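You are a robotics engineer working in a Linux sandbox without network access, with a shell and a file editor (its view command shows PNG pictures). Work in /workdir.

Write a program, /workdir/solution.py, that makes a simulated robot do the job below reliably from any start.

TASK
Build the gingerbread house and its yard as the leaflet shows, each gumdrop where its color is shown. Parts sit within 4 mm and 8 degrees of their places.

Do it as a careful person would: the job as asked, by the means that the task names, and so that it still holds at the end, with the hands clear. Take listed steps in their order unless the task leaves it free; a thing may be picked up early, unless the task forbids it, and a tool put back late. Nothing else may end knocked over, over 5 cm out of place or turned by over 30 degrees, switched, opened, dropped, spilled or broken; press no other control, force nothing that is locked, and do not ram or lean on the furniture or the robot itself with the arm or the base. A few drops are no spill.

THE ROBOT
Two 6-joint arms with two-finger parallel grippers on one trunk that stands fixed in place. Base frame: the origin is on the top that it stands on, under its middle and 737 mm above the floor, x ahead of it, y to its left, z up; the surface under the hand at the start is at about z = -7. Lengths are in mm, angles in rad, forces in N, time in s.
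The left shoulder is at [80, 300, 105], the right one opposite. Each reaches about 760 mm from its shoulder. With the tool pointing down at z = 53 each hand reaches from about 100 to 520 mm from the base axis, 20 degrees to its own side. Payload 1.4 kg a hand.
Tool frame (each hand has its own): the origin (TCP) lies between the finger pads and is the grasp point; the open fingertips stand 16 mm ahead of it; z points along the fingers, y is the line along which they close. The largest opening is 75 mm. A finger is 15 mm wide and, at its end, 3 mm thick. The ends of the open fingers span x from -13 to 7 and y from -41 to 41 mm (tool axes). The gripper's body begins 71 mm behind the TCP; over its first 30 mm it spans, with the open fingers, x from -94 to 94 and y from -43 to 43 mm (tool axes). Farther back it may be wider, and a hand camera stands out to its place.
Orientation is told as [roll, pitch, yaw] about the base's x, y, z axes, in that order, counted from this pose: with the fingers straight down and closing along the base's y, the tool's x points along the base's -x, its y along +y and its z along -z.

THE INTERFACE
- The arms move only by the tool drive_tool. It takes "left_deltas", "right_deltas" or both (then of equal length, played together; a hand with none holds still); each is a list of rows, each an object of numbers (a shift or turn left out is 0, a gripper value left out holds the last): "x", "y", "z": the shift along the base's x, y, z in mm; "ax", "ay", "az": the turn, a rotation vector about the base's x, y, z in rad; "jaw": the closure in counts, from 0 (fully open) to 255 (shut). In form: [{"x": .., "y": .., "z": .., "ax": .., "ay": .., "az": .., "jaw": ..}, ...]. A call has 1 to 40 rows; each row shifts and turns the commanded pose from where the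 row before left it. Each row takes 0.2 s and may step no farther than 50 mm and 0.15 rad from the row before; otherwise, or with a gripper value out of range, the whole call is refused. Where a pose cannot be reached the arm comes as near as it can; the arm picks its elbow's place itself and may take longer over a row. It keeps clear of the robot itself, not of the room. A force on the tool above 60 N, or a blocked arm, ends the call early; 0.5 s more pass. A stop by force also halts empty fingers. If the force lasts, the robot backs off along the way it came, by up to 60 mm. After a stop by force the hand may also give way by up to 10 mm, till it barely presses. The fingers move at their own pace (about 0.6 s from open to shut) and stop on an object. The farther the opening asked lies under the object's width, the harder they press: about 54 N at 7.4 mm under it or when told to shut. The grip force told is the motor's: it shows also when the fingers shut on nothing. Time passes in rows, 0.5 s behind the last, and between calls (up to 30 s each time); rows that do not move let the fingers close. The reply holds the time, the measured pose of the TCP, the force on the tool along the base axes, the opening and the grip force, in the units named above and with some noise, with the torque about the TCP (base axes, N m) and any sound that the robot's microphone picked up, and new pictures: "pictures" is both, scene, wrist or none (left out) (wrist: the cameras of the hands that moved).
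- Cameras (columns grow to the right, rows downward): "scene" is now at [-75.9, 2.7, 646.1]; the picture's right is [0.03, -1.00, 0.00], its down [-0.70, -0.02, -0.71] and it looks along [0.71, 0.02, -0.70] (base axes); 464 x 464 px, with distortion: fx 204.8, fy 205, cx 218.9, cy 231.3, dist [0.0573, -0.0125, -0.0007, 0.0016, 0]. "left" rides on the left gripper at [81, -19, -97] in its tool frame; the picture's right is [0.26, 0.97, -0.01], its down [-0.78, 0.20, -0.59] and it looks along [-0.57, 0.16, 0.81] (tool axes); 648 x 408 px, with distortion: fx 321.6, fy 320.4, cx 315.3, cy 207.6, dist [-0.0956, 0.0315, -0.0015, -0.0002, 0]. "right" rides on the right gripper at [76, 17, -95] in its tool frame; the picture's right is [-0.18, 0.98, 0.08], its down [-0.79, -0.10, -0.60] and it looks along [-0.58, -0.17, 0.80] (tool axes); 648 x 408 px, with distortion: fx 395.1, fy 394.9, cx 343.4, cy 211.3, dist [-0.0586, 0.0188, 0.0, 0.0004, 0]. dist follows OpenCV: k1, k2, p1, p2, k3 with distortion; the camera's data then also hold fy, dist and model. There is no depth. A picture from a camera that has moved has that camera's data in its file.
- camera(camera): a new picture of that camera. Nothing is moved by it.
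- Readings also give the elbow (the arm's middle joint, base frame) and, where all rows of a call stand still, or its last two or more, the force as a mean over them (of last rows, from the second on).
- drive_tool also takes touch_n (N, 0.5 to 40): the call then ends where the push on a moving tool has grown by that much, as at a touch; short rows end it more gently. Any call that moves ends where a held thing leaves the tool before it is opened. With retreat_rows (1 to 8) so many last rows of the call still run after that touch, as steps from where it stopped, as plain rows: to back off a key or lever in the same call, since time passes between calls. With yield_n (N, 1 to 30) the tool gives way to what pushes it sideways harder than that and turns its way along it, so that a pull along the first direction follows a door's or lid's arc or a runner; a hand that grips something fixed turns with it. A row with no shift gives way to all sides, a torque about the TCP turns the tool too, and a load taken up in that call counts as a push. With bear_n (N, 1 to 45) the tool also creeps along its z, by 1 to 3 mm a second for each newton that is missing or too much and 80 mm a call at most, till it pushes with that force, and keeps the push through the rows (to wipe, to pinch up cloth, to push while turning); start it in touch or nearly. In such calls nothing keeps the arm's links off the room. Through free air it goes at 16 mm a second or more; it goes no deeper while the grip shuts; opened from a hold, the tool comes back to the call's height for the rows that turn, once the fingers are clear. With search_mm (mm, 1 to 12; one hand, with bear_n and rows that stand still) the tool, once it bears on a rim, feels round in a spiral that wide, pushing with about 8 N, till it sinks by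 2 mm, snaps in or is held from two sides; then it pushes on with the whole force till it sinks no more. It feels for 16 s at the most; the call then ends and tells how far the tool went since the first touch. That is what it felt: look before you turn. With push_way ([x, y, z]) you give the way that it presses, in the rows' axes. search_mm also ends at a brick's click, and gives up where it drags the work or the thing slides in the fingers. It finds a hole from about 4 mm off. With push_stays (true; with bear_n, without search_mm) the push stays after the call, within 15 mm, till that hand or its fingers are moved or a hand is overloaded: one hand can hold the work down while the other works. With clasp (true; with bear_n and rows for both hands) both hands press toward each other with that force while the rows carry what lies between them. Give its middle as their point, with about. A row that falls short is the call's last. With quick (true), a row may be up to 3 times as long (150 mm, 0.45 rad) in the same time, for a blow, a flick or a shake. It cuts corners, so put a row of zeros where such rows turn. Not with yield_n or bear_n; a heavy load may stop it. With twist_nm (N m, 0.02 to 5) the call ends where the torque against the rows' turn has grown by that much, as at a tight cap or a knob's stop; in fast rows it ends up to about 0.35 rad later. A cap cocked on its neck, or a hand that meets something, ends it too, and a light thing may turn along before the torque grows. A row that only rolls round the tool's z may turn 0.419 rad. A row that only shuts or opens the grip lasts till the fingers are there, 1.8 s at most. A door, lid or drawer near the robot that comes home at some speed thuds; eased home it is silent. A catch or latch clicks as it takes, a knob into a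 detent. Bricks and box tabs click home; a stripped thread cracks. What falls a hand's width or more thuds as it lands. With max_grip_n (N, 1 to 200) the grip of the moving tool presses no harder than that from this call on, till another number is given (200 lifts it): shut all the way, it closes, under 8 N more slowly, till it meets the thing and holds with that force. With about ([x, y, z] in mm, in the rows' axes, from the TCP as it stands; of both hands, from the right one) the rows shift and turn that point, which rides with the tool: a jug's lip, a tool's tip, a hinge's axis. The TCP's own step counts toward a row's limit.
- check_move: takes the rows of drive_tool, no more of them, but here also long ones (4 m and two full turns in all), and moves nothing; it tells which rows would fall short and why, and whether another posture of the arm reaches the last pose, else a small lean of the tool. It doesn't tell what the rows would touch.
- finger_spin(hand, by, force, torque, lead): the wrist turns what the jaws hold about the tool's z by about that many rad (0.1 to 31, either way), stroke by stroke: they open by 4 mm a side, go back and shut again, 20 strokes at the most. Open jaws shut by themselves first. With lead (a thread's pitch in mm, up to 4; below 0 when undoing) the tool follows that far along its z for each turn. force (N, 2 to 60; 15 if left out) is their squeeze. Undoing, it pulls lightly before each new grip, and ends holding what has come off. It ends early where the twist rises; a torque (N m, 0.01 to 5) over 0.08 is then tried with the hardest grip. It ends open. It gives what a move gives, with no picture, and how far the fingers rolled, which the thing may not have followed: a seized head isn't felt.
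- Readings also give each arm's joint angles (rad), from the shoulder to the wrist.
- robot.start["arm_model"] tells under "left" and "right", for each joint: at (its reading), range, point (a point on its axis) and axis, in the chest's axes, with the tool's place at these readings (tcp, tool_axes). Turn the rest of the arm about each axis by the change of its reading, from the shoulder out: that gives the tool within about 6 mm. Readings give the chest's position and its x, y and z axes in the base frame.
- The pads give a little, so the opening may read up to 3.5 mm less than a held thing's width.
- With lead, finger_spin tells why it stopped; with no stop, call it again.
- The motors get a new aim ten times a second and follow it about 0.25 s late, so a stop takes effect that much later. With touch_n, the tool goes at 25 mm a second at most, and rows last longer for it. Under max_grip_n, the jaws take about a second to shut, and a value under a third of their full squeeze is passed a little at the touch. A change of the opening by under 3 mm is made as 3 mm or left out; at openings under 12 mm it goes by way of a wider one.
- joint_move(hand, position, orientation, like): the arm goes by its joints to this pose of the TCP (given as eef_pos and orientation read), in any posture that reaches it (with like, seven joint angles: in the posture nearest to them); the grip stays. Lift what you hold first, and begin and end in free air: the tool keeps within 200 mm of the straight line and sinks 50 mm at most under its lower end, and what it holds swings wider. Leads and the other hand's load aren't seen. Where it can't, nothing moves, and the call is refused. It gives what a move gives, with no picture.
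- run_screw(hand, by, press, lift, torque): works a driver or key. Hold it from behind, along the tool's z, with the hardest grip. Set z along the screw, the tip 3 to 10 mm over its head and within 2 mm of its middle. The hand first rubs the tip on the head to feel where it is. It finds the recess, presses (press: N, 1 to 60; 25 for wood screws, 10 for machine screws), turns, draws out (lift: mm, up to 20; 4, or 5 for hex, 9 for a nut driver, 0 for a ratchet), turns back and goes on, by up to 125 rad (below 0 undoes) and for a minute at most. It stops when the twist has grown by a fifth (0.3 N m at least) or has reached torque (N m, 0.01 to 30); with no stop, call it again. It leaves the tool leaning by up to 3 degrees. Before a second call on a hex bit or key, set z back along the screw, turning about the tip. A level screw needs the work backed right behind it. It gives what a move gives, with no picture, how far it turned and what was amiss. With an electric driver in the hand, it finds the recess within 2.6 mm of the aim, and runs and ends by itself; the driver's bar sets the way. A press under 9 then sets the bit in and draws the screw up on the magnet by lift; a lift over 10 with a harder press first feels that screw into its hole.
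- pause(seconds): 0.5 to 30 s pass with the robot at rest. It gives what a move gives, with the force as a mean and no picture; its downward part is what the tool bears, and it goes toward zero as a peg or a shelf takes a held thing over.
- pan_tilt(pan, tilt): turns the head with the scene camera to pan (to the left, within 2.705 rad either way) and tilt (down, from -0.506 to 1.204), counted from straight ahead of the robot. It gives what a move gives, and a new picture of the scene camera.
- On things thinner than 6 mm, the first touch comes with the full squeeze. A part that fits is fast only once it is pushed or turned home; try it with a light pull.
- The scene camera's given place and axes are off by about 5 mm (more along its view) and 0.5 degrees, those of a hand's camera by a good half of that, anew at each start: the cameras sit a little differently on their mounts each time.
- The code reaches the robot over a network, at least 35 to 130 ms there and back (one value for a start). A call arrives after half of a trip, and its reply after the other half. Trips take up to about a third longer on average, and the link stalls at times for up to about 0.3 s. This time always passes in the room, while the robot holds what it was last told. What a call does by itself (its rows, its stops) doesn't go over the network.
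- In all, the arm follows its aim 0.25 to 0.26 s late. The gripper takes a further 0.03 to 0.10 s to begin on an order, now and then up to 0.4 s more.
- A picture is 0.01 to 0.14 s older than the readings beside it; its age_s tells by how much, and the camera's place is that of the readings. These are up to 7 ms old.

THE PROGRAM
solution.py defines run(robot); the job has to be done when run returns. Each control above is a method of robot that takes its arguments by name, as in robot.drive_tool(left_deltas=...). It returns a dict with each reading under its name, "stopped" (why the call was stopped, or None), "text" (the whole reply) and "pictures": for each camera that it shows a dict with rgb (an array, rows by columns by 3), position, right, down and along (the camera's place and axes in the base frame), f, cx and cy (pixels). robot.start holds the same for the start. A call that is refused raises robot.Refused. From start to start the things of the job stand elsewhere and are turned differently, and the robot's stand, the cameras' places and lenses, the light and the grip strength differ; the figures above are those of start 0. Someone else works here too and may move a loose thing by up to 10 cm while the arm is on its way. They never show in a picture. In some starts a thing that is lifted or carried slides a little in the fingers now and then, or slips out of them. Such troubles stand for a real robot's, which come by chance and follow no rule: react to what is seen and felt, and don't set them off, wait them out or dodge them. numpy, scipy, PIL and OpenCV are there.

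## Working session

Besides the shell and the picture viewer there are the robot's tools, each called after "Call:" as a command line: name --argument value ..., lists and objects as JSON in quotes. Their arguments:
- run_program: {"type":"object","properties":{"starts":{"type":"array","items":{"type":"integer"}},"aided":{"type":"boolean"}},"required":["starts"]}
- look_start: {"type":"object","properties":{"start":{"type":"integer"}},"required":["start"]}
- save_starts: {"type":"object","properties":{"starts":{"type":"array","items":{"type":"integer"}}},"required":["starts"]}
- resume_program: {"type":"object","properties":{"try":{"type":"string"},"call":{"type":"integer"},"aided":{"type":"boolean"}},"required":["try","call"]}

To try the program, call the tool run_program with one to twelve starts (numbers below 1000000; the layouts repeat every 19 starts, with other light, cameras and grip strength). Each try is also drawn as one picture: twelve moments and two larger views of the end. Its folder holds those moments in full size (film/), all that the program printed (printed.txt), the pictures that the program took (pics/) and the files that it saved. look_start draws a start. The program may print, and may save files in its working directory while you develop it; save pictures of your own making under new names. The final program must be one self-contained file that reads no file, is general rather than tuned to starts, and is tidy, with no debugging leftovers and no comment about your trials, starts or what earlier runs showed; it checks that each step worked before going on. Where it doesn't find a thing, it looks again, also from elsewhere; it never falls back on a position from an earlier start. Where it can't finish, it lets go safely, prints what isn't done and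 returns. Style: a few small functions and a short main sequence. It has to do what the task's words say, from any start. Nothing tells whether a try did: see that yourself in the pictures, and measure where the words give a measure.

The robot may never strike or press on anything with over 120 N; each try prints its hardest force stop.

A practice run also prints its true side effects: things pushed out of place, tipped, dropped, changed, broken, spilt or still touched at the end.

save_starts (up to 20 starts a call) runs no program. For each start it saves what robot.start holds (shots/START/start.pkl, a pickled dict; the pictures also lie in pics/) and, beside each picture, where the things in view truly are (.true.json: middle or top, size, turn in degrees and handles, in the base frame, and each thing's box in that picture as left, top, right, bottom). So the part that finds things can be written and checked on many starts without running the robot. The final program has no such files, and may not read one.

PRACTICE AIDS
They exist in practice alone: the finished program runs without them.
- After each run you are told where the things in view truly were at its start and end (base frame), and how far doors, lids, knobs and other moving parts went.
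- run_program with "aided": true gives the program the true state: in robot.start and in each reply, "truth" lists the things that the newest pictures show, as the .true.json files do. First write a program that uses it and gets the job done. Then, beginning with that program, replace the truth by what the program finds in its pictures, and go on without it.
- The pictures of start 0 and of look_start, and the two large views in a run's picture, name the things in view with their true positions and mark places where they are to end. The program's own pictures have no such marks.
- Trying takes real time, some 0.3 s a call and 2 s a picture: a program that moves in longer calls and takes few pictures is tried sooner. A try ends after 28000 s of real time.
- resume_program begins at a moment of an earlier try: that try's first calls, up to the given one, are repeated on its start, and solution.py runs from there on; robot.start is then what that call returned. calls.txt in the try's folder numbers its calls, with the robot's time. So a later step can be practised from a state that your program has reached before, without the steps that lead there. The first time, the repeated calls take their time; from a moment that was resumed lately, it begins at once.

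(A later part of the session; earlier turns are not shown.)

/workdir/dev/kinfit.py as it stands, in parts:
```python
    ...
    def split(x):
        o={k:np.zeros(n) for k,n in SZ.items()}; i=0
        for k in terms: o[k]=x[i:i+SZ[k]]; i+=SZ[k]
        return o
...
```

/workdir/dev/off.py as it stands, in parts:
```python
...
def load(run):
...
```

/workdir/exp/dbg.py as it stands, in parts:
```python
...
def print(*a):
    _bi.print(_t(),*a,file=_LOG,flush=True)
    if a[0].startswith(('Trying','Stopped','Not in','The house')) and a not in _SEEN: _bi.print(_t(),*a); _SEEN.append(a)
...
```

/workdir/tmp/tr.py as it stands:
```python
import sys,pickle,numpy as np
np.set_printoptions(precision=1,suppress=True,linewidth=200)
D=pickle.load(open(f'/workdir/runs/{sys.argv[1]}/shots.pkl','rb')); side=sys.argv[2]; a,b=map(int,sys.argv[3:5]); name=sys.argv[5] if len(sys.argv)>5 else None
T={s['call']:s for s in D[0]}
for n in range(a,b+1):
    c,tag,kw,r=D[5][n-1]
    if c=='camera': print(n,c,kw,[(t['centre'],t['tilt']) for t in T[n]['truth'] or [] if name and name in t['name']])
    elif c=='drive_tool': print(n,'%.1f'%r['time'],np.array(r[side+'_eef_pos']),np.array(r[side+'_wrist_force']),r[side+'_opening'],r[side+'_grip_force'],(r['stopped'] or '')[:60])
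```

```bash
cd /workdir && python3 - <<'E'
import pickle
d=pickle.load(open('tmp/jaw.pkl','rb'))
print(type(d),len(d))
try:
    print(d[:3])
except: print(list(d.items())[:2])
E
grep -n "HOLDS" -A14 src/70_plan.py | head -60
```

```text
<class 'list'> 32
[('030_start22', [('drive_tool', 'cake', {'time': 3.4, 'left_opening': 75.0, 'right_opening': 75.0, 'left_grip_force': 0.1, 'right_grip_force': 0.1, 'stopped': None}), ('drive_tool', 'cake', {'time': 4.5, 'left_opening': 4.8, 'right_opening': 75.0, 'left_grip_force': 0.0, 'right_grip_force': 0.0, 'stopped': None}), ('drive_tool', 'cake', {'time': 7.7, 'left_opening': 4.8, 'right_opening': 75.0, 'left_grip_force': 0.1, 'right_grip_force': 0.0, 'stopped': None}), ('drive_tool', 'cake', {'time': 8.9, 'left_opening': 4.8, 'right_opening': 4.1, 'left_grip_force': 0.0, 'right_grip_force': 0.0, 'stopped': None}), ('drive_tool', 'cake', {'time': 13.5, 'left_opening': 4.8, 'right_opening': 4.1, 'left_grip_force': 0.0, 'right_grip_force': 0.1, 'stopped': None}), ('camera', 'cake', {'time': None, 'left_opening': None, 'right_opening': None, 'left_grip_force': None, 'right_grip_force': None, 'stopped': None}), ('drive_tool', 'cake', {'time': 15.7, 'left_opening': 4.8, 'right_opening': 4.1, 'left_grip_force': 0.0, 'right_grip_force': 0.1, 'stopped': None}), ('camera', 'cake', {'time': None, 'left_opening': None, 'right_opening': None, 'left_grip_force': None, 'right_grip_force': None, 'stopped': None}), ('drive_tool', 'cake', {'time': 19.9, 'left_opening': 4.8, 'right_opening': 4.1, 'left_grip_force': 0.0, 'right_grip_force': 0.0, 'stopped': None}), ('camera', 'cake', {'time': None, 'left_opening': None, 'right_opening': None, 'left_grip_force': None, 'right_grip_force': None, 'stopped': None}), ('drive_tool', 'cake', {'time': 28.0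, 'left_opening': 4.8, 'right_opening': 4.1, 'left_grip_force': 0.1, 'right_grip_force': 0.1, 'stopped': None}), ('camera', 'cake', {'time': None, 'left_opening': None, 'right_opening': None, 'left_grip_force': None, 'right_grip_force': None, 'stopped': None}), ('drive_tool', 'cake', {'time': 31.0, 'left_opening': 4.8, 'right_opening': 4.1, 'left_grip_force': 0.1, 'right_grip_force': 0.0, 'stopped': None}), ('camera', 'cake', {'time': None, 'left_opening': None, 'right_opening': None, 'left_grip_force': None, 'right_grip_force': None, 'stopped': None}), ('drive_tool', 'cake', {'time': 34.0, 'left_opening': 4.8, 'right_opening': 4.1, 'left_grip_force': 0.0, 'right_grip_force': 0.0, 'stopped': None}), ('camera', 'cake', {'time': None, 'left_opening': None, 'right_opening': None, 'left_grip_force': None, 'right_grip_force': None, 'stopped': None}), ('drive_tool', 'cake', {'time': 37.4, 'left_opening': 4.8, 'right_opening': 4.1, 'left_grip_force': 0.0, 'right_grip_force': 0.0, 'stopped': None}), ('camera', 'cake', {'time': None, 'left_opening': None, 'right_opening': None, 'left_grip_force': None, 'right_grip_force': None, 'stopped': None}), ('drive_tool', 'cake', {'time': 45.2, 'left_opening': 4.8, 'right_opening': 4.1, 'left_grip_force': 0.0, 'right_grip_force': 0.1, 'stopped': None}), ('camera', 'cake', {'time': None, 'left_opening': None, 'right_opening': None, 'left_grip_force': None, 'right_grip_force': None, 'stopped': None}), ('drive_tool', 'cake', {'time': 54.1, 'left_opening': 4.8, 'right_opening': 4.1, 'left_grip_force': 0.1, 'right_grip_force': 0.0, 'stopped': None}), ('drive_tool', 'cake', {'time': 55.8, 'left_opening': 4.8, 'right_opening': 4.1, 'left_grip_force': 0.0, 'right_grip_force': 0.0, 'stopped': None}), ('camera', 'cake', {'time': None, 'left_opening':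 None, 'right_opening': None, 'left_grip_force': None, 'right_grip_force': None, 'stopped': None}), ('drive_tool', 'cake', {'time': 60.6, 'left_opening': 4.8, 'right_opening': 4.1, 'left_grip_force': 0.2, 'right_grip_force': 0.1, 'stopped': None}), ('drive_tool', 'cake', {'time': 63.8, 'left_opening': 4.8, 'right_opening': 4.1, 'left_grip_force': 0.3, 'right_grip_force': 0.1, 'stopped': None}), ('camera', 'cake', {'time': None, 'left_opening': None, 'right_opening': None, 'left_grip_force': None, 'right_grip_force': None, 'stopped': None}), ('drive_tool', 'cake', {'time': 68.5, 'left_opening': 4.8, 'right_opening': 4.1, 'left_grip_force': 0.0, 'right_grip_force': 0.0, 'stopped': None}), ('camera', 'cake', {'time': None, 'left_opening': None, 'right_opening': None, 'left_grip_force': None, 'right_grip_force': None, 'stopped': None}), ('drive_tool', 'cake', {'time': 76.9, 'left_opening': 4.8, 'right_opening': 4.1, 'left_grip_force': 0.0, 'right_grip_force': 0.0, 'stopped': None}), ('camera', 'cake', {'time': None, 'left_opening': None, 'right_opening': None, 'left_grip_force': None, 'right_grip_force': None, 'stopped': None}), ('drive_tool', 'cake', {'time': 80.0, 'left_opening': 4.8, 'right_opening': 4.1, 'left_grip_force': 0.0, 'right_grip_force': 0.0, 'stopped': None}), ('camera', 'cake', {'time': None, 'left_opening': None, 'right_opening': None, 'left_grip_force': None, 'right_grip_force': None, 'stopped': None}), ('drive_tool', 'cake', {'time': 83.2, 'left_opening': 4.8, 'right_opening': 4.1, 'left_grip_force': 0.0, 'right_grip_force': 0.2, 'stopped': None}), ('camera', 'cake', {'time': None, 'left_opening': None, 'right_opening': None, 'left_grip_force': None, 'right_grip_force': None, 'stopped': None}), ('drive_tool', 'cake', {'time': 86.7, 'left_opening': 4.8, 'right_opening':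 4.1, 'left_grip_force': 0.1, 'right_grip_force': 0.1, 'stopped': None}), ('camera', 'cake', {'time': None, 'left_opening': None, 'right_opening': None, 'left_grip_force': None, 'right_grip_force': None, 'stopped': None}), ('drive_tool', 'cake', {'time': 90.0, 'left_opening': 4.8, 'right_opening': 4.1, 'left_grip_force': 0.1, 'right_grip_force': 0.2, 'stopped': None}), ('camera', 'cake', {'time': None, 'left_opening': None, 'right_opening': None, 'left_grip_force': None, 'right_grip_force': None, 'stopped': None}), ('drive_tool', 'cake', {'time': 96.8, 'left_opening': 4.8, 'right_opening': 4.1, 'left_grip_force': 0.0, 'right_grip_force': 0.0, 'stopped': None}), ('drive_tool', 'survey', {'time': 100.5, 'left_opening': 4.8, 'right_opening': 4.1, 'left_grip_force': 0.0, 'right_grip_force': 0.0, 'stopped': None}), ('camera', 'survey', {'time': None, 'left_opening': None, 'right_opening': None, 'left_grip_force': None, 'right_grip_force': None, 'stopped': None}), ('drive_tool', 'survey', {'time': 104.7, 'left_opening': 4.8, 'right_opening': 4.1, 'left_grip_force': 0.0, 'right_grip_force': 0.1, 'stopped': None}), ('camera', 'survey', {'time': None, 'left_opening': None, 'right_opening': None, 'left_grip_force': None, 'right_grip_force': None, 'stopped': None}), ('drive_tool', 'survey', {'time': 107.6, 'left_opening': 4.8, 'right_opening': 4.1, 'left_grip_force': 0.2, 'right_grip_force': 0.1, 'stopped': None}), ('drive_tool', 'survey', {'time': 111.2, 'left_opening': 4.8, 'right_opening': 4.1, 'left_grip_force': 0.1, 'right_grip_force': 0.0, 'stopped': None}), ('camera', 'survey', {'time': None, 'left_opening': None, 'right_opening': None, 'left_grip_force': None, 'right_grip_force': None, 'stopped': None}), ('drive_tool', 'survey', {'time': 114.9, 'left_opening': 4.8, 'right_opening':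 4.1, 'left_grip_force': 0.0, 'right_grip_force': 0.0, 'stopped': None}), ('drive_tool', 'survey', {'time': 121.5, 'left_opening': 4.8, 'right_opening': 4.1, 'left_grip_force': 0.0, 'right_grip_force': 0.1, 'stopped': None}), ('camera', 'survey', {'time': None, 'left_opening': None, 'right_opening': None, 'left_grip_force': None, 'right_grip_force': None, 'stopped': None}), ('drive_tool', 'survey', {'time': 128.2, 'left_opening': 4.8, 'right_opening': 4.1, 'left_grip_force': 0.2, 'right_grip_force': 0.0, 'stopped': None}), ('drive_tool', 'survey', {'time': 132.8, 'left_opening': 4.8, 'right_opening': 4.1, 'left_grip_force': 0.1, 'right_grip_force': 0.0, 'stopped': None}), ('camera', 'survey', {'time': None, 'left_opening': None, 'right_opening': None, 'left_grip_force': None, 'right_grip_force': None, 'stopped': None}), ('drive_tool', 'survey', {'time': 137.5, 'left_opening': 4.8, 'right_opening': 4.1, 'left_grip_force': 0.1, 'right_grip_force': 0.1, 'stopped': None}), ('drive_tool', 'survey', {'time': 141.2, 'left_opening': 4.8, 'right_opening': 4.1, 'left_grip_force': 0.1, 'right_grip_force': 0.0, 'stopped': None}), ('camera', 'survey', {'time': None, 'left_opening': None, 'right_opening': None, 'left_grip_force': None, 'right_grip_force': None, 'stopped': None}), ('drive_tool', 'survey', {'time': 143.9, 'left_opening': 4.8, 'right_opening': 4.1, 'left_grip_force': 0.1, 'right_grip_force': 0.2, 'stopped': None}), ('camera', 'survey', {'time': None, 'left_opening': None, 'right_opening': None, 'left_grip_force': None, 'right_grip_force': None, 'stopped': None}), ('drive_tool', 'survey', {'time': 148.6, 'left_opening': 4.8, 'right_opening': 4.1, 'left_grip_force': 0.0, 'right_grip_force': 0.0, 'stopped': None}), ('drive_tool', 'survey', {'time': 153.0, 'left_opening': 4.8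, 'right_opening': 4.1, 'left_grip_force': 0.1, 'right_grip_force': 0.1, 'stopped': None}), ('camera', 'survey', {'time': None, 'left_opening': None, 'right_opening': None, 'left_grip_force': None, 'right_grip_force': None, 'stopped': None}), ('drive_tool', 'survey', {'time': 157.5, 'left_opening': 4.8, 'right_opening': 4.1, 'left_grip_force': 0.0, 'right_grip_force': 0.0, 'stopped': None}), ('drive_tool', 'survey', {'time': 165.1, 'left_opening': 4.8, 'right_opening': 4.1, 'left_grip_force': 0.1, 'right_grip_force': 0.0, 'stopped': None}), ('camera', 'survey', {'time': None, 'left_opening': None, 'right_opening': None, 'left_grip_force': None, 'right_grip_force': None, 'stopped': None}), ('drive_tool', 'survey', {'time': 173.7, 'left_opening': 4.8, 'right_opening': 4.1, 'left_grip_force': 0.0, 'right_grip_force': 0.2, 'stopped': None}), ('drive_tool', 'survey', {'time': 177.1, 'left_opening': 4.8, 'right_opening': 4.1, 'left_grip_force': 0.0, 'right_grip_force': 0.0, 'stopped': None}), ('camera', 'survey', {'time': None, 'left_opening': None, 'right_opening': None, 'left_grip_force': None, 'right_grip_force': None, 'stopped': None}), ('drive_tool', 'survey', {'time': 182.4, 'left_opening': 4.8, 'right_opening': 4.1, 'left_grip_force': 0.0, 'right_grip_force': 0.0, 'stopped': None}), ('drive_tool', 'survey', {'time': 185.4, 'left_opening': 4.8, 'right_opening': 4.1, 'left_grip_force': 0.0, 'right_grip_force': 0.0, 'stopped': None}), ('camera', 'survey', {'time': None, 'left_opening': None, 'right_opening': None, 'left_grip_force': None, 'right_grip_force': None, 'stopped': None}), ('drive_tool', 'survey', {'time': 188.5, 'left_opening': 4.8, 'right_opening': 4.1, 'left_grip_force': 0.0, 'right_grip_force': 0.1, 'stopped': None}), ('drive_tool', 'survey', {'time': 194.9,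 'left_opening': 4.8, 'right_opening': 4.1, 'left_grip_force': 0.0, 'right_grip_force': 0.1, 'stopped': None}), ('camera', 'survey', {'time': None, 'left_opening': None, 'right_opening': None, 'left_grip_force': None, 'right_grip_force': None, 'stopped': None}), ('drive_tool', 'leaflet', {'time': 207.0, 'left_opening': 4.8, 'right_opening': 4.1, 'left_grip_force': 0.0, 'right_grip_force': 0.1, 'stopped': None}), ('camera', 'leaflet', {'time': None, 'left_opening': None, 'right_opening': None, 'left_grip_force': None, 'right_grip_force': None, 'stopped': None}), ('drive_tool', 'inspect gable', {'time': 209.9, 'left_opening': 4.8, 'right_opening': 4.1, 'left_grip_force': 0.1, 'right_grip_force': 0.1, 'stopped': None}), ('drive_tool', 'inspect gable', {'time': 212.9, 'left_opening': 4.8, 'right_opening': 4.1, 'left_grip_force': 0.0, 'right_grip_force': 0.0, 'stopped': None}), ('camera', 'inspect gable', {'time': None, 'left_opening': None, 'right_opening': None, 'left_grip_force': None, 'right_grip_force': None, 'stopped': None}), ('drive_tool', 'inspect gable', {'time': 217.8, 'left_opening': 4.8, 'right_opening': 4.1, 'left_grip_force': 0.0, 'right_grip_force': 0.0, 'stopped': None}), ('camera', 'inspect gable', {'time': None, 'left_opening': None, 'right_opening': None, 'left_grip_force': None, 'right_grip_force': None, 'stopped': None}), ('drive_tool', 'take gable', {'time': 223.0, 'left_opening': 4.8, 'right_opening': 4.1, 'left_grip_force': 0.0, 'right_grip_force': 0.0, 'stopped': None}), ('drive_tool', 'take gable', {'time': 224.0, 'left_opening': 4.8, 'right_opening': 17.0, 'left_grip_force': 0.1, 'right_grip_force': 0.1, 'stopped': None}), ('drive_tool', 'take gable', {'time': 229.4, 'left_opening': 4.8, 'right_opening': 17.0, 'left_grip_force': 0.0, 'right_grip_force':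 0.1, 'stopped': None}), ('drive_tool', 'take gable', {'time': 230.3, 'left_opening': 4.8, 'right_opening': 17.0, 'left_grip_force': 0.1, 'right_grip_force': 0.1, 'stopped': None}), ('camera', 'take gable', {'time': None, 'left_opening': None, 'right_opening': None, 'left_grip_force': None, 'right_grip_force': None, 'stopped': None}), ('drive_tool', 'take gable', {'time': 231.9, 'left_opening': 4.8, 'right_opening': 17.0, 'left_grip_force': 0.0, 'right_grip_force': 0.1, 'stopped': None}), ('drive_tool', 'take gable', {'time': 232.8, 'left_opening': 4.8, 'right_opening': 17.0, 'left_grip_force': 0.0, 'right_grip_force': 0.0, 'stopped': None}), ('drive_tool', 'take gable', {'time': 234.0, 'left_opening': 4.8, 'right_opening': 17.0, 'left_grip_force': 0.1, 'right_grip_force': 0.0, 'stopped': None}), ('drive_tool', 'take gable', {'time': 235.0, 'left_opening': 4.8, 'right_opening': 17.0, 'left_grip_force': 0.0, 'right_grip_force': 0.1, 'stopped': None}), ('drive_tool', 'take gable', {'time': 236.0, 'left_opening': 4.8, 'right_opening': 17.0, 'left_grip_force': 0.1, 'right_grip_force': 0.1, 'stopped': None}), ('drive_tool', 'take gable', {'time': 237.0, 'left_opening': 4.8, 'right_opening': 17.0, 'left_grip_force': 0.2, 'right_grip_force': 0.1, 'stopped': None}), ('drive_tool', 'take gable', {'time': 238.0, 'left_opening': 4.8, 'right_opening': 17.0, 'left_grip_force': 0.1, 'right_grip_force': 0.2, 'stopped': None}), ('drive_tool', 'take gable', {'time': 238.9, 'left_opening': 4.8, 'right_opening': 17.0, 'left_grip_force': 0.0, 'right_grip_force': 0.1, 'stopped': None}), ('drive_tool', 'take gable', {'time': 239.9, 'left_opening': 4.8, 'right_opening': 5.6, 'left_grip_force': 0.0, 'right_grip_force': 8.6, 'stopped': None}), ('drive_tool', 'take gable', {'time': 240.7, 'left_opening':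 4.8, 'right_opening': 12.6, 'left_grip_force': 0.1, 'right_grip_force': 0.0, 'stopped': None}), ('drive_tool', 'take gable', {'time': 241.7, 'left_opening': 4.8, 'right_opening': 5.4, 'left_grip_force': 0.0, 'right_grip_force': 11.8, 'stopped': None}), ('drive_tool', 'take gable', {'time': 242.8, 'left_opening': 4.8, 'right_opening': 5.4, 'left_grip_force': 0.0, 'right_grip_force': 12.2, 'stopped': None}), ('drive_tool', 'take gable', {'time': 244.2, 'left_opening': 4.8, 'right_opening': 5.4, 'left_grip_force': 0.0, 'right_grip_force': 12.1, 'stopped': None}), ('drive_tool', 'put gable', {'time': 248.4, 'left_opening': 4.8, 'right_opening': 5.6, 'left_grip_force': 0.0, 'right_grip_force': 12.5, 'stopped': None}), ('drive_tool', 'put gable', {'time': 252.5, 'left_opening': 4.8, 'right_o< truncated 441541 characters > 1989.1, 'left_opening': 15.2, 'right_opening': 25.2, 'left_grip_force': 2.0, 'right_grip_force': 0.1, 'stopped': None}), ('drive_tool', 'put yellow gumdrop', {'time': 1997.0, 'left_opening': 15.2, 'right_opening': 25.2, 'left_grip_force': 1.9, 'right_grip_force': 0.0, 'stopped': None}), ('drive_tool', 'put yellow gumdrop', {'time': 2006.4, 'left_opening': 15.2, 'right_opening': 25.2, 'left_grip_force': 2.2, 'right_grip_force': 0.0, 'stopped': None}), ('drive_tool', 'put yellow gumdrop', {'time': 2009.4, 'left_opening': 15.2, 'right_opening': 25.2, 'left_grip_force': 1.7, 'right_grip_force': 0.0, 'stopped': None}), ('check_move', 'put yellow gumdrop', {'time': None, 'left_opening': None, 'right_opening': None, 'left_grip_force': None, 'right_grip_force': None, 'stopped': None}), ('camera', 'put yellow gumdrop', {'time': None, 'left_opening': None, 'right_opening': None, 'left_grip_force': None, 'right_grip_force': None, 'stopped': None}), ('camera', 'put yellow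 gumdrop', {'time': None, 'left_opening': None, 'right_opening': None, 'left_grip_force': None, 'right_grip_force': None, 'stopped': None}), ('drive_tool', 'put yellow gumdrop', {'time': 2011.6, 'left_opening': 15.2, 'right_opening': 25.2, 'left_grip_force': 2.7, 'right_grip_force': 0.0, 'stopped': None}), ('drive_tool', 'put yellow gumdrop', {'time': 2012.7, 'left_opening': 15.2, 'right_opening': 25.2, 'left_grip_force': 2.4, 'right_grip_force': 0.1, 'stopped': None}), ('drive_tool', 'put yellow gumdrop', {'time': 2013.7, 'left_opening': 15.2, 'right_opening': 25.2, 'left_grip_force': 2.3, 'right_grip_force': 0.1, 'stopped': None}), ('drive_tool', 'put yellow gumdrop', {'time': 2014.8, 'left_opening': 15.2, 'right_opening': 25.2, 'left_grip_force': 2.6, 'right_grip_force': 0.0, 'stopped': None}), ('drive_tool', 'put yellow gumdrop', {'time': 2015.8, 'left_opening': 15.2, 'right_opening': 25.2, 'left_grip_force': 2.3, 'right_grip_force': 0.0, 'stopped': None}), ('camera', 'put yellow gumdrop', {'time': None, 'left_opening': None, 'right_opening': None, 'left_grip_force': None, 'right_grip_force': None, 'stopped': None}), ('camera', 'put yellow gumdrop', {'time': None, 'left_opening': None, 'right_opening': None, 'left_grip_force': None, 'right_grip_force': None, 'stopped': None}), ('drive_tool', 'put yellow gumdrop', {'time': 2017.5, 'left_opening': 15.2, 'right_opening': 25.2, 'left_grip_force': 2.3, 'right_grip_force': 0.1, 'stopped': None}), ('camera', 'put yellow gumdrop', {'time': None, 'left_opening': None, 'right_opening': None, 'left_grip_force': None, 'right_grip_force': None, 'stopped': None}), ('camera', 'put yellow gumdrop', {'time': None, 'left_opening': None, 'right_opening': None, 'left_grip_force': None, 'right_grip_force': None, 'stopped': None}), ('drive_tool',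 'put yellow gumdrop', {'time': 2019.1, 'left_opening': 15.2, 'right_opening': 25.2, 'left_grip_force': 1.9, 'right_grip_force': 0.0, 'stopped': None}), ('drive_tool', 'put yellow gumdrop', {'time': 2020.4, 'left_opening': 15.2, 'right_opening': 25.2, 'left_grip_force': 1.8, 'right_grip_force': 0.1, 'stopped': None}), ('drive_tool', 'put yellow gumdrop', {'time': 2021.6, 'left_opening': 15.2, 'right_opening': 25.2, 'left_grip_force': 2.6, 'right_grip_force': 0.1, 'stopped': None}), ('drive_tool', 'put yellow gumdrop', {'time': 2022.7, 'left_opening': 15.2, 'right_opening': 25.2, 'left_grip_force': 1.5, 'right_grip_force': 0.1, 'stopped': None}), ('drive_tool', 'put yellow gumdrop', {'time': 2023.8, 'left_opening': 25.2, 'right_opening': 25.2, 'left_grip_force': 0.0, 'right_grip_force': 0.0, 'stopped': None}), ('drive_tool', 'put yellow gumdrop', {'time': 2026.0, 'left_opening': 25.2, 'right_opening': 25.2, 'left_grip_force': 0.1, 'right_grip_force': 0.0, 'stopped': None}), ('camera', 'put yellow gumdrop', {'time': None, 'left_opening': None, 'right_opening': None, 'left_grip_force': None, 'right_grip_force': None, 'stopped': None}), ('camera', 'put yellow gumdrop', {'time': None, 'left_opening': None, 'right_opening': None, 'left_grip_force': None, 'right_grip_force': None, 'stopped': None}), ('drive_tool', 'inspect purple gumdrop', {'time': 2032.3, 'left_opening': 25.2, 'right_opening': 25.2, 'left_grip_force': 0.1, 'right_grip_force': 0.0, 'stopped': None}), ('drive_tool', 'inspect purple gumdrop', {'time': 2036.5, 'left_opening': 25.2, 'right_opening': 25.2, 'left_grip_force': 0.1, 'right_grip_force': 0.0, 'stopped': None}), ('camera', 'inspect purple gumdrop', {'time': None, 'left_opening': None, 'right_opening': None, 'left_grip_force': None, 'right_grip_force': None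, 'stopped': None}), ('drive_tool', 'inspect purple gumdrop', {'time': 2044.6, 'left_opening': 25.2, 'right_opening': 25.2, 'left_grip_force': 0.2, 'right_grip_force': 0.1, 'stopped': None}), ('camera', 'inspect purple gumdrop', {'time': None, 'left_opening': None, 'right_opening': None, 'left_grip_force': None, 'right_grip_force': None, 'stopped': None}), ('drive_tool', 'take purple gumdrop', {'time': 2047.2, 'left_opening': 25.2, 'right_opening': 25.2, 'left_grip_force': 0.1, 'right_grip_force': 0.0, 'stopped': None}), ('drive_tool', 'take purple gumdrop', {'time': 2050.6, 'left_opening': 25.2, 'right_opening': 25.2, 'left_grip_force': 0.1, 'right_grip_force': 0.0, 'stopped': None}), ('drive_tool', 'take purple gumdrop', {'time': 2051.6, 'left_opening': 25.2, 'right_opening': 25.2, 'left_grip_force': 0.0, 'right_grip_force': 0.1, 'stopped': None}), ('camera', 'take purple gumdrop', {'time': None, 'left_opening': None, 'right_opening': None, 'left_grip_force': None, 'right_grip_force': None, 'stopped': None}), ('drive_tool', 'take purple gumdrop', {'time': 2053.2, 'left_opening': 25.2, 'right_opening': 25.2, 'left_grip_force': 0.1, 'right_grip_force': 0.0, 'stopped': None}), ('drive_tool', 'take purple gumdrop', {'time': 2054.5, 'left_opening': 25.2, 'right_opening': 25.2, 'left_grip_force': 0.0, 'right_grip_force': 0.0, 'stopped': None}), ('drive_tool', 'take purple gumdrop', {'time': 2055.5, 'left_opening': 25.2, 'right_opening': 25.2, 'left_grip_force': 0.1, 'right_grip_force': 0.1, 'stopped': None}), ('drive_tool', 'take purple gumdrop', {'time': 2056.5, 'left_opening': 25.2, 'right_opening': 25.2, 'left_grip_force': 0.1, 'right_grip_force': 0.0, 'stopped': None}), ('drive_tool', 'take purple gumdrop', {'time': 2057.6, 'left_opening': 25.2, 'right_opening': 25.2, 'left_grip_force':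 0.1, 'right_grip_force': 0.1, 'stopped': None}), ('drive_tool', 'take purple gumdrop', {'time': 2058.7, 'left_opening': 25.2, 'right_opening': 25.2, 'left_grip_force': 0.2, 'right_grip_force': 0.1, 'stopped': None}), ('drive_tool', 'take purple gumdrop', {'time': 2059.5, 'left_opening': 25.2, 'right_opening': 15.5, 'left_grip_force': 0.1, 'right_grip_force': 2.1, 'stopped': None}), ('drive_tool', 'take purple gumdrop', {'time': 2060.8, 'left_opening': 25.2, 'right_opening': 15.5, 'left_grip_force': 0.0, 'right_grip_force': 1.8, 'stopped': None}), ('drive_tool', 'take purple gumdrop', {'time': 2062.2, 'left_opening': 25.2, 'right_opening': 15.5, 'left_grip_force': 0.0, 'right_grip_force': 1.4, 'stopped': None}), ('drive_tool', 'put purple gumdrop', {'time': 2071.1, 'left_opening': 25.2, 'right_opening': 15.5, 'left_grip_force': 0.1, 'right_grip_force': 2.1, 'stopped': None}), ('drive_tool', 'put purple gumdrop', {'time': 2074.1, 'left_opening': 25.2, 'right_opening': 15.5, 'left_grip_force': 0.0, 'right_grip_force': 1.8, 'stopped': None}), ('drive_tool', 'put purple gumdrop', {'time': 2079.3, 'left_opening': 25.2, 'right_opening': 15.5, 'left_grip_force': 0.0, 'right_grip_force': 1.9, 'stopped': None}), ('check_move', 'put purple gumdrop', {'time': None, 'left_opening': None, 'right_opening': None, 'left_grip_force': None, 'right_grip_force': None, 'stopped': None}), ('camera', 'put purple gumdrop', {'time': None, 'left_opening': None, 'right_opening': None, 'left_grip_force': None, 'right_grip_force': None, 'stopped': None}), ('camera', 'put purple gumdrop', {'time': None, 'left_opening': None, 'right_opening': None, 'left_grip_force': None, 'right_grip_force': None, 'stopped': None}), ('drive_tool', 'put purple gumdrop', {'time': 2081.5, 'left_opening': 25.2, 'right_opening':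 15.5, 'left_grip_force': 0.0, 'right_grip_force': 1.3, 'stopped': None}), ('drive_tool', 'put purple gumdrop', {'time': 2082.6, 'left_opening': 25.2, 'right_opening': 15.5, 'left_grip_force': 0.0, 'right_grip_force': 1.9, 'stopped': None}), ('camera', 'put purple gumdrop', {'time': None, 'left_opening': None, 'right_opening': None, 'left_grip_force': None, 'right_grip_force': None, 'stopped': None}), ('camera', 'put purple gumdrop', {'time': None, 'left_opening': None, 'right_opening': None, 'left_grip_force': None, 'right_grip_force': None, 'stopped': None}), ('drive_tool', 'put purple gumdrop', {'time': 2084.2, 'left_opening': 25.2, 'right_opening': 15.5, 'left_grip_force': 0.0, 'right_grip_force': 1.7, 'stopped': None}), ('drive_tool', 'put purple gumdrop', {'time': 2085.4, 'left_opening': 25.2, 'right_opening': 15.5, 'left_grip_force': 0.0, 'right_grip_force': 2.0, 'stopped': None}), ('drive_tool', 'put purple gumdrop', {'time': 2086.8, 'left_opening': 25.2, 'right_opening': 15.5, 'left_grip_force': 0.1, 'right_grip_force': 2.0, 'stopped': None}), ('drive_tool', 'put purple gumdrop', {'time': 2088.0, 'left_opening': 25.2, 'right_opening': 15.5, 'left_grip_force': 0.0, 'right_grip_force': 2.0, 'stopped': None}), ('drive_tool', 'put purple gumdrop', {'time': 2089.0, 'left_opening': 25.2, 'right_opening': 25.5, 'left_grip_force': 0.0, 'right_grip_force': 0.1, 'stopped': None}), ('drive_tool', 'put purple gumdrop', {'time': 2091.3, 'left_opening': 25.2, 'right_opening': 25.5, 'left_grip_force': 0.0, 'right_grip_force': 0.1, 'stopped': None}), ('camera', 'put purple gumdrop', {'time': None, 'left_opening': None, 'right_opening': None, 'left_grip_force': None, 'right_grip_force': None, 'stopped': None}), ('camera', 'put purple gumdrop', {'time': None, 'left_opening': None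, 'right_opening': None, 'left_grip_force': None, 'right_grip_force': None, 'stopped': None}), ('drive_tool', 'check', {'time': 2098.5, 'left_opening': 25.2, 'right_opening': 25.5, 'left_grip_force': 0.0, 'right_grip_force': 0.1, 'stopped': None}), ('drive_tool', 'check', {'time': 2100.8, 'left_opening': 25.2, 'right_opening': 25.5, 'left_grip_force': 0.0, 'right_grip_force': 0.0, 'stopped': None}), ('camera', 'check', {'time': None, 'left_opening': None, 'right_opening': None, 'left_grip_force': None, 'right_grip_force': None, 'stopped': None}), ('drive_tool', 'check', {'time': 2107.4, 'left_opening': 25.2, 'right_opening': 25.5, 'left_grip_force': 0.1, 'right_grip_force': 0.0, 'stopped': None}), ('camera', 'check', {'time': None, 'left_opening': None, 'right_opening': None, 'left_grip_force': None, 'right_grip_force': None, 'stopped': None}), ('drive_tool', 'check', {'time': 2114.3, 'left_opening': 25.2, 'right_opening': 25.5, 'left_grip_force': 0.1, 'right_grip_force': 0.0, 'stopped': None}), ('drive_tool', 'check', {'time': 2117.9, 'left_opening': 25.2, 'right_opening': 25.5, 'left_grip_force': 0.1, 'right_grip_force': 0.2, 'stopped': None}), ('camera', 'check', {'time': None, 'left_opening': None, 'right_opening': None, 'left_grip_force': None, 'right_grip_force': None, 'stopped': None}), ('drive_tool', 'check', {'time': 2123.2, 'left_opening': 25.2, 'right_opening': 25.5, 'left_grip_force': 0.1, 'right_grip_force': 0.1, 'stopped': None}), ('camera', 'check', {'time': None, 'left_opening': None, 'right_opening': None, 'left_grip_force': None, 'right_grip_force': None, 'stopped': None}), ('drive_tool', 'cake', {'time': 2132.0, 'left_opening': 25.2, 'right_opening': 25.5, 'left_grip_force': 0.0, 'right_grip_force': 0.0, 'stopped': None})])]
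34:HOLDS = {GABLE: Holds(2, 13, 8, faces((0, 88), (20, 76), (53, 50)) + [(0, 53.15, 46, 90, 0, 21.1, 4, 4)]),
35-         WALL: Holds(2, 13, 72, faces((0, 56), (15, 56)) + [(0, 51.05, 22, 90, 0, 13.5, 4, 4)] + top_and_bottom(63.6)),
36-         FENCE: Holds(2, 13, 8, faces((0, 20), (13.65, 20)) + [(0, 0, 18, 90, 0, 63.6, 8, 4)] + top_and_bottom(30.8)),
37-         TREE: Holds(2, 13, 8, faces((0, 52), (0, 42)) + [(0, 0, 33, 90, 0, 32.6, 10, 4)]),
38-         ROOF: Holds(2, 6, 7, [(0, 0, 13, across, 0, 18.2, 11, 0) for across in range(0, 180, 15)] + [(0, 0, 3, 90, 0, 53.8, 10, 8)]),
39-         RIDGE: Holds(2, 9, 11, [(x, 0, 6, 90, 0, 21, 10, x / 60) for x in (0, 20)] + top_and_bottom(8.7, 20)),
40-         CHIMNEY: Holds(24, 3, 13, [(0, 0, z, 0, 0, 18.7, 11, 0) for z in (24, 30)]),
41-         PUMPKIN: Holds(24, 2.5, 5, [(0, 0, 10.5, 0, slant, 28, 10, abs(slant) / 12) for slant in (0, -15, 15)]),
42-         **dict.fromkeys(GUMDROPS.values(), Holds(24, 2, 5, [(0, 0, 10, 0, 0, 15.5, 10, 0)] + top_and_bottom(18.5, slant=74)))}
43-
44-
45-def backed_off(arm, tool):
46-    """The pose from which the hand comes in to a hold; it lies nearer where the arm is at its limits."""
47-    poses = tool @ BACKED_OFF
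48-    return poses[2 + (arm.reach(poses[3:])[1] > 0.03).sum()]
--
55:        self.arm, self.holds, self.things = arm, HOLDS[part.shape], bench.scenery(part)
56-        self.frames, lifts = frame @ self.holds.symmetries, pose(np.outer(np.arange(25, 121, 5), Z))
57-        self.lift = lifts[clearance(self.things, carry(lifts @ frame, part.shape.skin[:300, :3]), 0, 10).argmax()]
58-        base = carry(frame, part.shape.edges[:, :3])[:, 2].min()
59-        if base < ground(frame[:3, 3]) + 6:
60-            self.things.append(Thing(Block((-25, -25, -20), (25, 25, 0)), pose((*frame[:2, 3], base))))
61-        self.things.append(Thing(part.shape, frame))
62-        tools = self.frames @ self.holds.tools[:, None]
63-        self.costs, downward = np.full(tools.shape[:2], np.inf), tools[..., 2, 2] < -0.25
64-        joints, margins = arm.reach(self.passages(tools[downward]))
65-        self.costs[downward] = (barred(margins[:, :-1].min(1) < 0.025) + 0.03 / margins.min(1).clip(0.025)
66-                                + 1 + tools[downward][:, 2, 2] + arm.reluctance(joints[:, 1]))
67-        self.checked = np.isinf(self.costs)
68-
69-    def passages(self, tools):
--
121:    ups = (part.pose @ HOLDS[part.shape].symmetries @ inv(part.shape.stances[:2, None]))[..., :3, 2].reshape(-1, 3)
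122-    up = ups[ups[:, 2].argmax()]
123-    return unit(np.cross(up, Z)) * np.arccos(up[2].clip(-1, 1))
124-
125-
126-def plan_move(bench, part, goal):
127-    """The next leg of a part's way: to its goal or, where that is awkward, to a spot where it can be taken anew.
128-
129-    A gumdrop that lies is set down leaning, so that it tips onto its base. Where no whole way is found,
130-    a part is set down nearer to a stance, and the way goes on from how it then rests."""
131-    def sites(frame):
132-        return [Site(bench, arm, part, frame) for arm in bench.arms]
133-
134-    def best_leg(starts, ends):
135-        return min(map(plan_leg, starts, ends), key=lambda leg: leg.cost)
```

```bash
cd /workdir && cp solution.py tmp/solution_038.py && cat > solution.py <<'E'
import numpy as np, pickle
def run(robot):
    rng=np.random.default_rng(1); out=[]; r=robot.start
    def go(ask,mode):
        nonlocal r
        row={"jaw":float(255*(1-ask/75))}
        if mode: row["z"]=0.02*(1 if len(out)%2 else -1)
        n=robot.drive_tool(left_deltas=[row]+[{}]*(2 if mode==2 else 0))
        out.append((mode,r['left_opening'],ask,n['left_opening'],n['time']-r['time'],n['left_grip_force'])); r=n
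    for mode in (0,0,1):
        for i in range(60):
            go(r['left_opening']+rng.uniform(3.5,6) if r['left_opening']<17 else 20,mode)
            go(r['left_opening']-rng.uniform(3.5,6),mode)
    pickle.dump(out,open('jaw.pkl','wb'))
E
```

```text
(no output)
```

Call:
run_program --starts '[53,8]' --aided true

```text
start 53: the program ran to its end; ended at 365 s after 360 calls; force stops 0; side effects: none; picture: runs/039_start53/film.png
truly, at the start (base frame, mm): gingerbread gable middle [342.0, 237.0, 60.0], turned 92.0 degrees; gingerbread wall middle [226.0, 221.0, 38.0], turned 91.0 degrees; gingerbread fence middle [382.0, 339.0, 22.0], turned 84.0 degrees; gingerbread roof middle [248.0, -241.0, 24.0], turned 79.0 degrees; gingerbread gable middle [405.0, 231.0, 60.0], turned 86.0 degrees; gingerbread wall middle [293.0, 221.0, 38.0], turned 91.0 degrees; gingerbread fence middle [406.0, 359.0, 22.0], turned 84.0 degrees; gingerbread tree middle [307.0, 354.0, 41.0], turned 82.0 degrees; gingerbread roof middle [337.0, -231.0, 24.0], turned 90.0 degrees; chocolate ridge middle [414.0, -243.0, 19.0], turned 100.0 degrees; wafer chimney middle [459.0, -180.0, 27.0], turned -161.0 degrees; green gumdrop middle [176.0, -255.0, 15.0], turned -75.0 degrees; purple gumdrop middle [364.0, -453.0, 4.0], turned 156.0 degrees; marzipan pumpkin middle [435.0, -401.0, 19.0], turned 143.0 degrees; pastry work board middle [324.0, -11.0, 7.0], turned -89.0 degrees; iced cake board middle [290.0, -11.0, 14.0], turned -89.0 degrees
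truly, at the end (base frame, mm): gingerbread gable middle [342.0, 237.0, 60.0], turned 92.0 degrees; gingerbread wall middle [226.0, 221.0, 38.0], turned 91.0 degrees; gingerbread fence middle [382.0, 339.0, 22.0], turned 84.0 degrees; gingerbread roof middle [248.0, -241.0, 24.0], turned 79.0 degrees; gingerbread gable middle [405.0, 231.0, 60.0], turned 86.0 degrees; gingerbread wall middle [293.0, 221.0, 38.0], turned 91.0 degrees; gingerbread fence middle [406.0, 359.0, 22.0], turned 84.0 degrees; gingerbread tree middle [307.0, 354.0, 41.0], turned 82.0 degrees; gingerbread roof middle [337.0, -231.0, 24.0], turned 90.0 degrees; chocolate ridge middle [414.0, -243.0, 19.0], turned 100.0 degrees; wafer chimney middle [459.0, -180.0, 27.0], turned -161.0 degrees; green gumdrop middle [176.0, -255.0, 15.0], turned -75.0 degrees; purple gumdrop middle [364.0, -453.0, 4.0], turned 156.0 degrees; marzipan pumpkin middle [435.0, -401.0, 19.0], turned 143.0 degrees; pastry work board middle [324.0, -11.0, 7.0], turned -89.0 degrees; iced cake board middle [290.0, -11.0, 14.0], turned -89.0 degrees

start 8: the program ran to its end; ended at 351 s after 360 calls; force stops 0; side effects: none; picture: runs/039_start8/film.png
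truly, at the start (base frame, mm): gingerbread gable middle [356.0, 233.0, 61.0], turned 91.0 degrees; gingerbread wall middle [220.0, 232.0, 39.0], turned 91.0 degrees; gingerbread fence middle [341.0, 352.0, 23.0], turned 94.0 degrees; gingerbread roof middle [241.0, -235.0, 25.0], turned 103.0 degrees; gingerbread gable middle [424.0, 234.0, 61.0], turned 91.0 degrees; gingerbread wall middle [288.0, 233.0, 39.0], turned -90.0 degrees; gingerbread fence middle [437.0, 360.0, 23.0], turned 89.0 degrees; gingerbread tree middle [268.0, 390.0, 42.0], turned 86.0 degrees; gingerbread roof middle [325.0, -217.0, 25.0], turned 88.0 degrees; chocolate ridge middle [395.0, -211.0, 20.0], turned 101.0 degrees; red gumdrop middle [414.0, -374.0, 16.0], turned -27.0 degrees; yellow gumdrop middle [478.0, -385.0, 16.0], turned 123.0 degrees; purple gumdrop middle [318.0, -410.0, 16.0], turned -164.0 degrees; pastry work board middle [320.0, 0.0, 8.0], turned -89.0 degrees; gingerbread house leaflet middle [593.0, 27.0, 127.0], turned -89.0 degrees; iced cake board middle [286.0, -1.0, 15.0], turned -89.0 degrees
truly, at the end (base frame, mm): gingerbread gable middle [356.0, 233.0, 61.0], turned 91.0 degrees; gingerbread wall middle [220.0, 232.0, 39.0], turned 91.0 degrees; gingerbread fence middle [341.0, 352.0, 23.0], turned 94.0 degrees; gingerbread roof middle [241.0, -235.0, 25.0], turned 103.0 degrees; gingerbread gable middle [424.0, 234.0, 61.0], turned 91.0 degrees; gingerbread wall middle [288.0, 233.0, 39.0], turned -90.0 degrees; gingerbread fence middle [437.0, 360.0, 23.0], turned 89.0 degrees; gingerbread tree middle [268.0, 390.0, 42.0], turned 86.0 degrees; gingerbread roof middle [325.0, -217.0, 25.0], turned 88.0 degrees; chocolate ridge middle [395.0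, -211.0, 20.0], turned 101.0 degrees; red gumdrop middle [414.0, -374.0, 16.0], turned -27.0 degrees; yellow gumdrop middle [478.0, -385.0, 16.0], turned 123.0 degrees; purple gumdrop middle [318.0, -410.0, 16.0], turned -164.0 degrees; pastry work board middle [320.0, 0.0, 8.0], turned -89.0 degrees; gingerbread house leaflet middle [593.0, 27.0, 127.0], turned -89.0 degrees; iced cake board middle [286.0, -1.0, 15.0], turned -89.0 degrees
```

```bash
cd /workdir && python3 - <<'E'
import pickle,numpy as np
for s in (53,8):
    d=np.array(pickle.load(open(f'runs/039_start{s}/jaw.pkl','rb')))
    for mode in (0,1):
        m=d[(d[:,0]==mode)&(d[:,2]<d[:,1])&(d[:,2]>12)&(d[:,1]<30)]
        m=m[np.argsort(m[:,1]-m[:,2])]
        print(s,mode,' '.join('%.2f>%.1f:%.1f'%(r[1]-r[2],r[1]-r[3],r[4]) for r in m[::2 if mode==0 else 1]))
E
```

```text
53 0 3.54>4.0:1.3 3.57>4.0:1.4 3.58>4.0:0.9 3.76>4.0:1.4 3.82>4.0:0.8 3.86>4.0:1.4 3.89>4.0:0.9 3.91>4.0:0.8 3.95>4.0:1.1 4.02>4.0:0.9 4.16>4.0:1.1 4.19>3.8:0.9 4.26>4.0:1.1 4.29>4.0:0.9 4.43>4.0:1.0 4.45>4.0:1.0 4.49>4.0:0.9 4.51>4.8:1.1 4.56>4.8:1.0 4.78>5.0:1.1 4.82>5.0:1.0 4.85>4.8:1.0 4.86>5.0:0.9 5.00>5.0:1.0 5.10>5.0:1.0 5.19>5.0:0.9 5.37>5.0:0.8 5.44>5.8:1.0 5.48>5.0:1.1 5.53>6.0:1.1 5.65>6.0:1.1 5.89>6.0:1.0
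53 1 3.51>3.0:1.3 3.55>4.0:1.4 3.56>4.0:0.9 3.56>4.0:1.4 3.59>4.0:1.3 3.62>4.0:0.9 3.63>4.0:1.4 3.64>4.0:0.8 3.65>4.0:1.4 3.65>4.0:1.4 3.67>4.0:1.4 3.70>4.0:0.9 3.71>4.0:0.8 3.73>4.0:1.3 3.74>4.0:1.4 3.78>4.0:1.5 3.82>4.0:1.3 3.84>4.0:0.9 4.11>4.0:1.0 4.13>4.0:0.8 4.16>4.0:0.9 4.18>4.0:0.9 4.21>4.0:1.0 4.34>4.0:1.1 4.40>4.0:1.1 4.46>4.0:0.9 4.47>4.0:1.1 4.54>5.0:0.8 4.81>5.0:1.0 4.85>5.0:1.0 4.90>5.0:0.8 4.96>5.0:0.9 5.00>5.0:1.1 5.04>5.0:1.0 5.06>5.0:0.9 5.07>5.0:1.1 5.13>5.0:1.1 5.21>5.0:0.8 5.23>5.0:0.9 5.36>5.0:1.0 5.45>5.0:1.1 5.49>6.0:0.8 5.51>5.0:1.1 5.52>5.0:0.8 5.58>6.0:1.0 5.61>6.0:1.1 5.69>6.0:1.0 5.71>6.0:0.9 5.78>6.0:1.0 5.79>6.0:0.9 5.87>6.0:0.9 5.91>6.0:0.9 5.91>6.0:1.0
8 0 3.56>4.0:1.2 3.66>3.9:1.3 3.69>4.1:0.8 3.77>4.0:1.2 3.81>4.1:0.8 3.86>3.9:0.8 3.97>4.0:1.3 4.03>4.0:1.3 4.06>3.9:1.0 4.13>3.9:0.8 4.16>4.1:1.0 4.20>4.1:1.1 4.22>4.1:0.9 4.24>4.0:1.0 4.40>3.9:1.0 4.45>4.0:1.0 4.47>4.1:0.8 4.49>4.1:0.8 4.56>4.1:1.0 4.61>5.0:1.0 4.62>4.9:1.0 4.69>5.1:0.9 4.73>4.9:0.8 4.77>5.0:0.8 4.78>5.1:0.8 4.81>5.0:1.0 4.85>4.9:1.2 4.93>5.0:0.8 5.01>5.0:1.0 5.08>5.0:0.8 5.13>5.0:0.8 5.23>5.0:1.0 5.32>5.1:0.9 5.40>5.0:0.9 5.47>6.0:1.0 5.56>6.0:1.0 5.67>6.0:1.0 5.76>6.1:0.8 5.85>6.0:1.0 5.88>6.0:0.9 5.91>6.0:0.9 5.97>6.1:0.8
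8 1 3.56>4.0:1.3 3.59>4.0:0.8 3.70>4.0:0.8
```

```bash
cd /workdir && python3 - <<'E'
import pickle,numpy as np
d=pickle.load(open('tmp/jaw.pkl','rb'))
for run,tr in d:
    if run[:3] not in('036','037','038','034'): continue
    last=None; out=[]
    for n,(c,tag,r) in enumerate(tr,1):
        if c!='drive_tool': lastc=c; continue
        if last and lastc=='drive_tool' and any(k in tag for k in('gumdrop','pumpkin','chimney')):
            for s in('left','right'):
                a,b=last[s+'_opening'],r[s+'_opening']; dt=r['time']-last['time']; f=r[s+'_grip_force']
                if b<a-1 and (dt>1.25 or f>4.4): out.append('%d %s %.1f>%.1f/%.1f t%.1f'%(n,tag.split()[-1][:3],a,b,f,dt))
        last=r; lastc=c
    print(run,'; '.join(out))
E
```

```text
034_start1 429 chi 30.6>20.1/6.9 t1.2
034_start2 433 chi 30.3>19.2/5.9 t1.0
034_start3 396 chi 30.2>19.2/4.5 t1.0
034_start4 
034_start53 428 chi 30.4>18.4/4.6 t1.1; 708 pum 31.4>27.2/3.9 t1.4
034_start9 
036_start1 416 chi 30.6>20.1/7.6 t1.0
036_start2 455 chi 31.1>19.2/5.9 t1.0
036_start3 718 gum 22.3>18.2/0.0 t1.4
036_start5 588 chi 29.9>18.0/5.0 t0.9; 857 gum 25.6>14.6/5.4 t1.0; 881 gum 25.5>14.5/0.1 t1.4
036_start53 431 chi 29.6>18.4/4.8 t1.0; 467 chi 29.4>17.4/0.1 t1.4
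036_start7 1073 chi 29.9>19.0/6.4 t1.1; 1301 pum 31.5>27.4/4.6 t0.9
038_start11 444 chi 29.5>18.8/5.5 t1.0
038_start13 418 chi 30.1>18.0/6.0 t1.0
038_start14 
038_start16 436 chi 29.6>19.1/8.5 t1.0
038_start17 429 chi 30.0>18.0/5.6 t1.0
038_start18 439 chi 29.6>18.8/7.0 t0.9
038_start53 477 chi 29.6>17.8/11.6 t1.1; 745 pum 31.6>26.8/54.7 t1.1; 917 gum 19.2>14.6/0.1 t1.5; 1023 gum 17.8>12.4/5.3 t0.8; 1148 gum 21.6>17.6/0.2 t1.4; 1188 gum 18.6>12.8/4.6 t0.9
038_start8 428 chi 30.0>19.0/6.0 t1.0
```

```bash
cd /workdir && python3 tmp/tr.py 038_start53 right 910 919 | cut -c1-150; cat > solution.py <<'E'
import numpy as np, pickle
def run(robot):
    r=robot.start
    side='right' if abs(r['right_opening']-19.2)<0.5 else 'left'
    def go(ask,rows=(),**k):
        nonlocal r
        n=robot.drive_tool(**{side+'_deltas':[{"jaw":float(255*(1-ask/75)),**k},*rows]})
        print('%.1f ask %.2f -> %.1f/%.1f t%.1f'%(r[side+'_opening'],ask,n[side+'_opening'],n[side+'_grip_force'],n['time']-r['time']),n['stopped']); r=n
    go(14.48)
    print(r['text'][:900])
    go(r[side+'_opening']+4)
    go(r[side+'_opening']-4)
E
```

```text
910 1765.3 [ 178.1 -255.2   34. ] [ 0.1  1.1 -0.2] 25.2 0.0 
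911 1766.4 [ 178.1 -255.2   34.1] [-0.5 -0.4 -0.9] 17.2 0.1 
912 1767.2 [ 178.2 -255.1   34.1] [ 0.7 -0.9 -1.1] 21.2 0.1 
913 1768.1 [ 178.1 -255.2   34.1] [-1.   0.2  0.4] 16.0 0.2 
914 1769.4 [ 178.3 -255.2   34. ] [-0.2  0.4  0.5] 20.0 0.1 
915 1770.5 [ 178.9 -255.5   34. ] [0.5 0.1 0.4] 15.2 0.5 
916 1771.8 [ 178.9 -255.5   34. ] [-0.2 -0.6 -0.4] 19.2 0.0 
917 1773.3 [ 178.9 -255.5   34. ] [ 0.9 -0.1  1. ] 14.6 0.1 
918 1774.7 [ 178.9 -255.5   34. ] [-0.6 -0.4 -0.4] 18.6 0.1 
919 1775.8 [ 178.9 -255.5   34. ] [-0.5  0.9  0.4] 13.6 0.1 
```

Call:
resume_program --try "038_start53" --call 916 --aided true

```text
start 53: the program ran to its end; ended at 1776 s after 3 calls; force stops 0; side effects: ginger green broken; the hand isn't clear of ginger green; picture: runs/040_start53/film.png
truly, at the start (base frame, mm): gingerbread gable middle [342.0, 237.0, 60.0], turned 92.0 degrees; gingerbread wall middle [226.0, 221.0, 38.0], turned 91.0 degrees; gingerbread fence middle [382.0, 339.0, 22.0], turned 84.0 degrees; gingerbread roof middle [248.0, -241.0, 24.0], turned 79.0 degrees; gingerbread gable middle [405.0, 231.0, 60.0], turned 86.0 degrees; gingerbread wall middle [293.0, 221.0, 38.0], turned 91.0 degrees; gingerbread fence middle [406.0, 359.0, 22.0], turned 84.0 degrees; gingerbread tree middle [307.0, 354.0, 41.0], turned 82.0 degrees; gingerbread roof middle [337.0, -231.0, 24.0], turned 90.0 degrees; chocolate ridge middle [414.0, -243.0, 19.0], turned 100.0 degrees; wafer chimney middle [459.0, -180.0, 27.0], turned -161.0 degrees; green gumdrop middle [176.0, -255.0, 15.0], turned -75.0 degrees; purple gumdrop middle [364.0, -453.0, 4.0], turned 156.0 degrees; marzipan pumpkin middle [435.0, -401.0, 19.0], turned 143.0 degrees; pastry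 work board middle [324.0, -11.0, 7.0], turned -89.0 degrees; iced cake board middle [290.0, -11.0, 14.0], turned -89.0 degrees
truly, at the end (base frame, mm): gingerbread gable middle [279.0, -11.0, 68.0], turned 90.0 degrees; gingerbread fence middle [201.0, 68.0, 29.0], turned -90.0 degrees; gingerbread tree middle [320.0, -112.0, 49.0], turned -89.0 degrees; gingerbread roof middle [320.0, -50.0, 97.0], turned -179.0 degrees; gingerbread gable middle [360.0, -11.0, 68.0], turned 90.0 degrees; gingerbread wall middle [320.0, -50.0, 46.0], turned -179.0 degrees; gingerbread fence middle [202.0, -90.0, 29.0], turned -90.0 degrees; gingerbread tree middle [319.0, 90.0, 49.0], turned -89.0 degrees; gingerbread roof middle [321.0, 28.0, 97.0], turned -179.0 degrees; chocolate ridge middle [319.0, -11.0, 115.0], turned -179.0 degrees; wafer chimney middle [319.0, -11.0, 129.0], turned -132.0 degrees; red gumdrop middle [242.0, 8.0, 23.0], turned 26.0 degrees; green gumdrop middle [177.0, -255.0, 15.0], turned -75.0 degrees; purple gumdrop middle [364.0, -453.0, 4.0], turned 156.0 degrees; marzipan pumpkin middle [247.0, -91.0, 27.0], turned -170.0 degrees; iced cake board middle [290.0, -11.0, 14.0], turned -89.0 degrees
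19.2 ask 14.48 -> 14.6/0.1 t1.5 None
time: 1773.3
left_eef_pos: [319.5, 338.4, 281.6]
left_orientation: [-0.002, -0.654, 0.155]
left_wrist_force: [0.0, 0.0, -0.1]
left_mean force: [-0.18, -0.3, -0.02]
left_ft_torque: [-0.01, 0.02, -0.02]
left_opening: 25.6
left_grip_force: 0.1
left_joint angles: [-0.145, -0.298, 0.0, 1.513, 1.272, 1.576, 0.007]
left_elbow: [3.0, 291.9, 356.9]
right_eef_pos: [178.8, -255.3, 34.1]
right_orientation: [0.032, 0.55, -1.272]
right_wrist_force: [-0.1, -0.3, -0.3]
right_mean force: [0.05, 0.07, -0.1]
right_ft_torque: [0.01, -0.01, 0.03]
right_opening: 14.6
right_grip_force: 0.1
right_joint angles: [-0.468, -0.115, 0.0, 2.541, 1.093, 1.161, 0.735]
right_elbow: [50.9, -295.0, 367.0]
right joints allow a turn about the tool's z of: [0.698, -0.873]
chest position: [0.0, -0.1, 104.9]
chest axes: [[1.0, 0.0, 0.0], [0.0, 1.0, 0.0], [0.0, 0.0, 1.0]]
head pan, tilt: [-0.038, 1.058]
14.6 ask 18.60 -> 18.6/0.0 t1.4 None
18.6 ask 14.60 -> 14.6/0.0 t1.1 None
```

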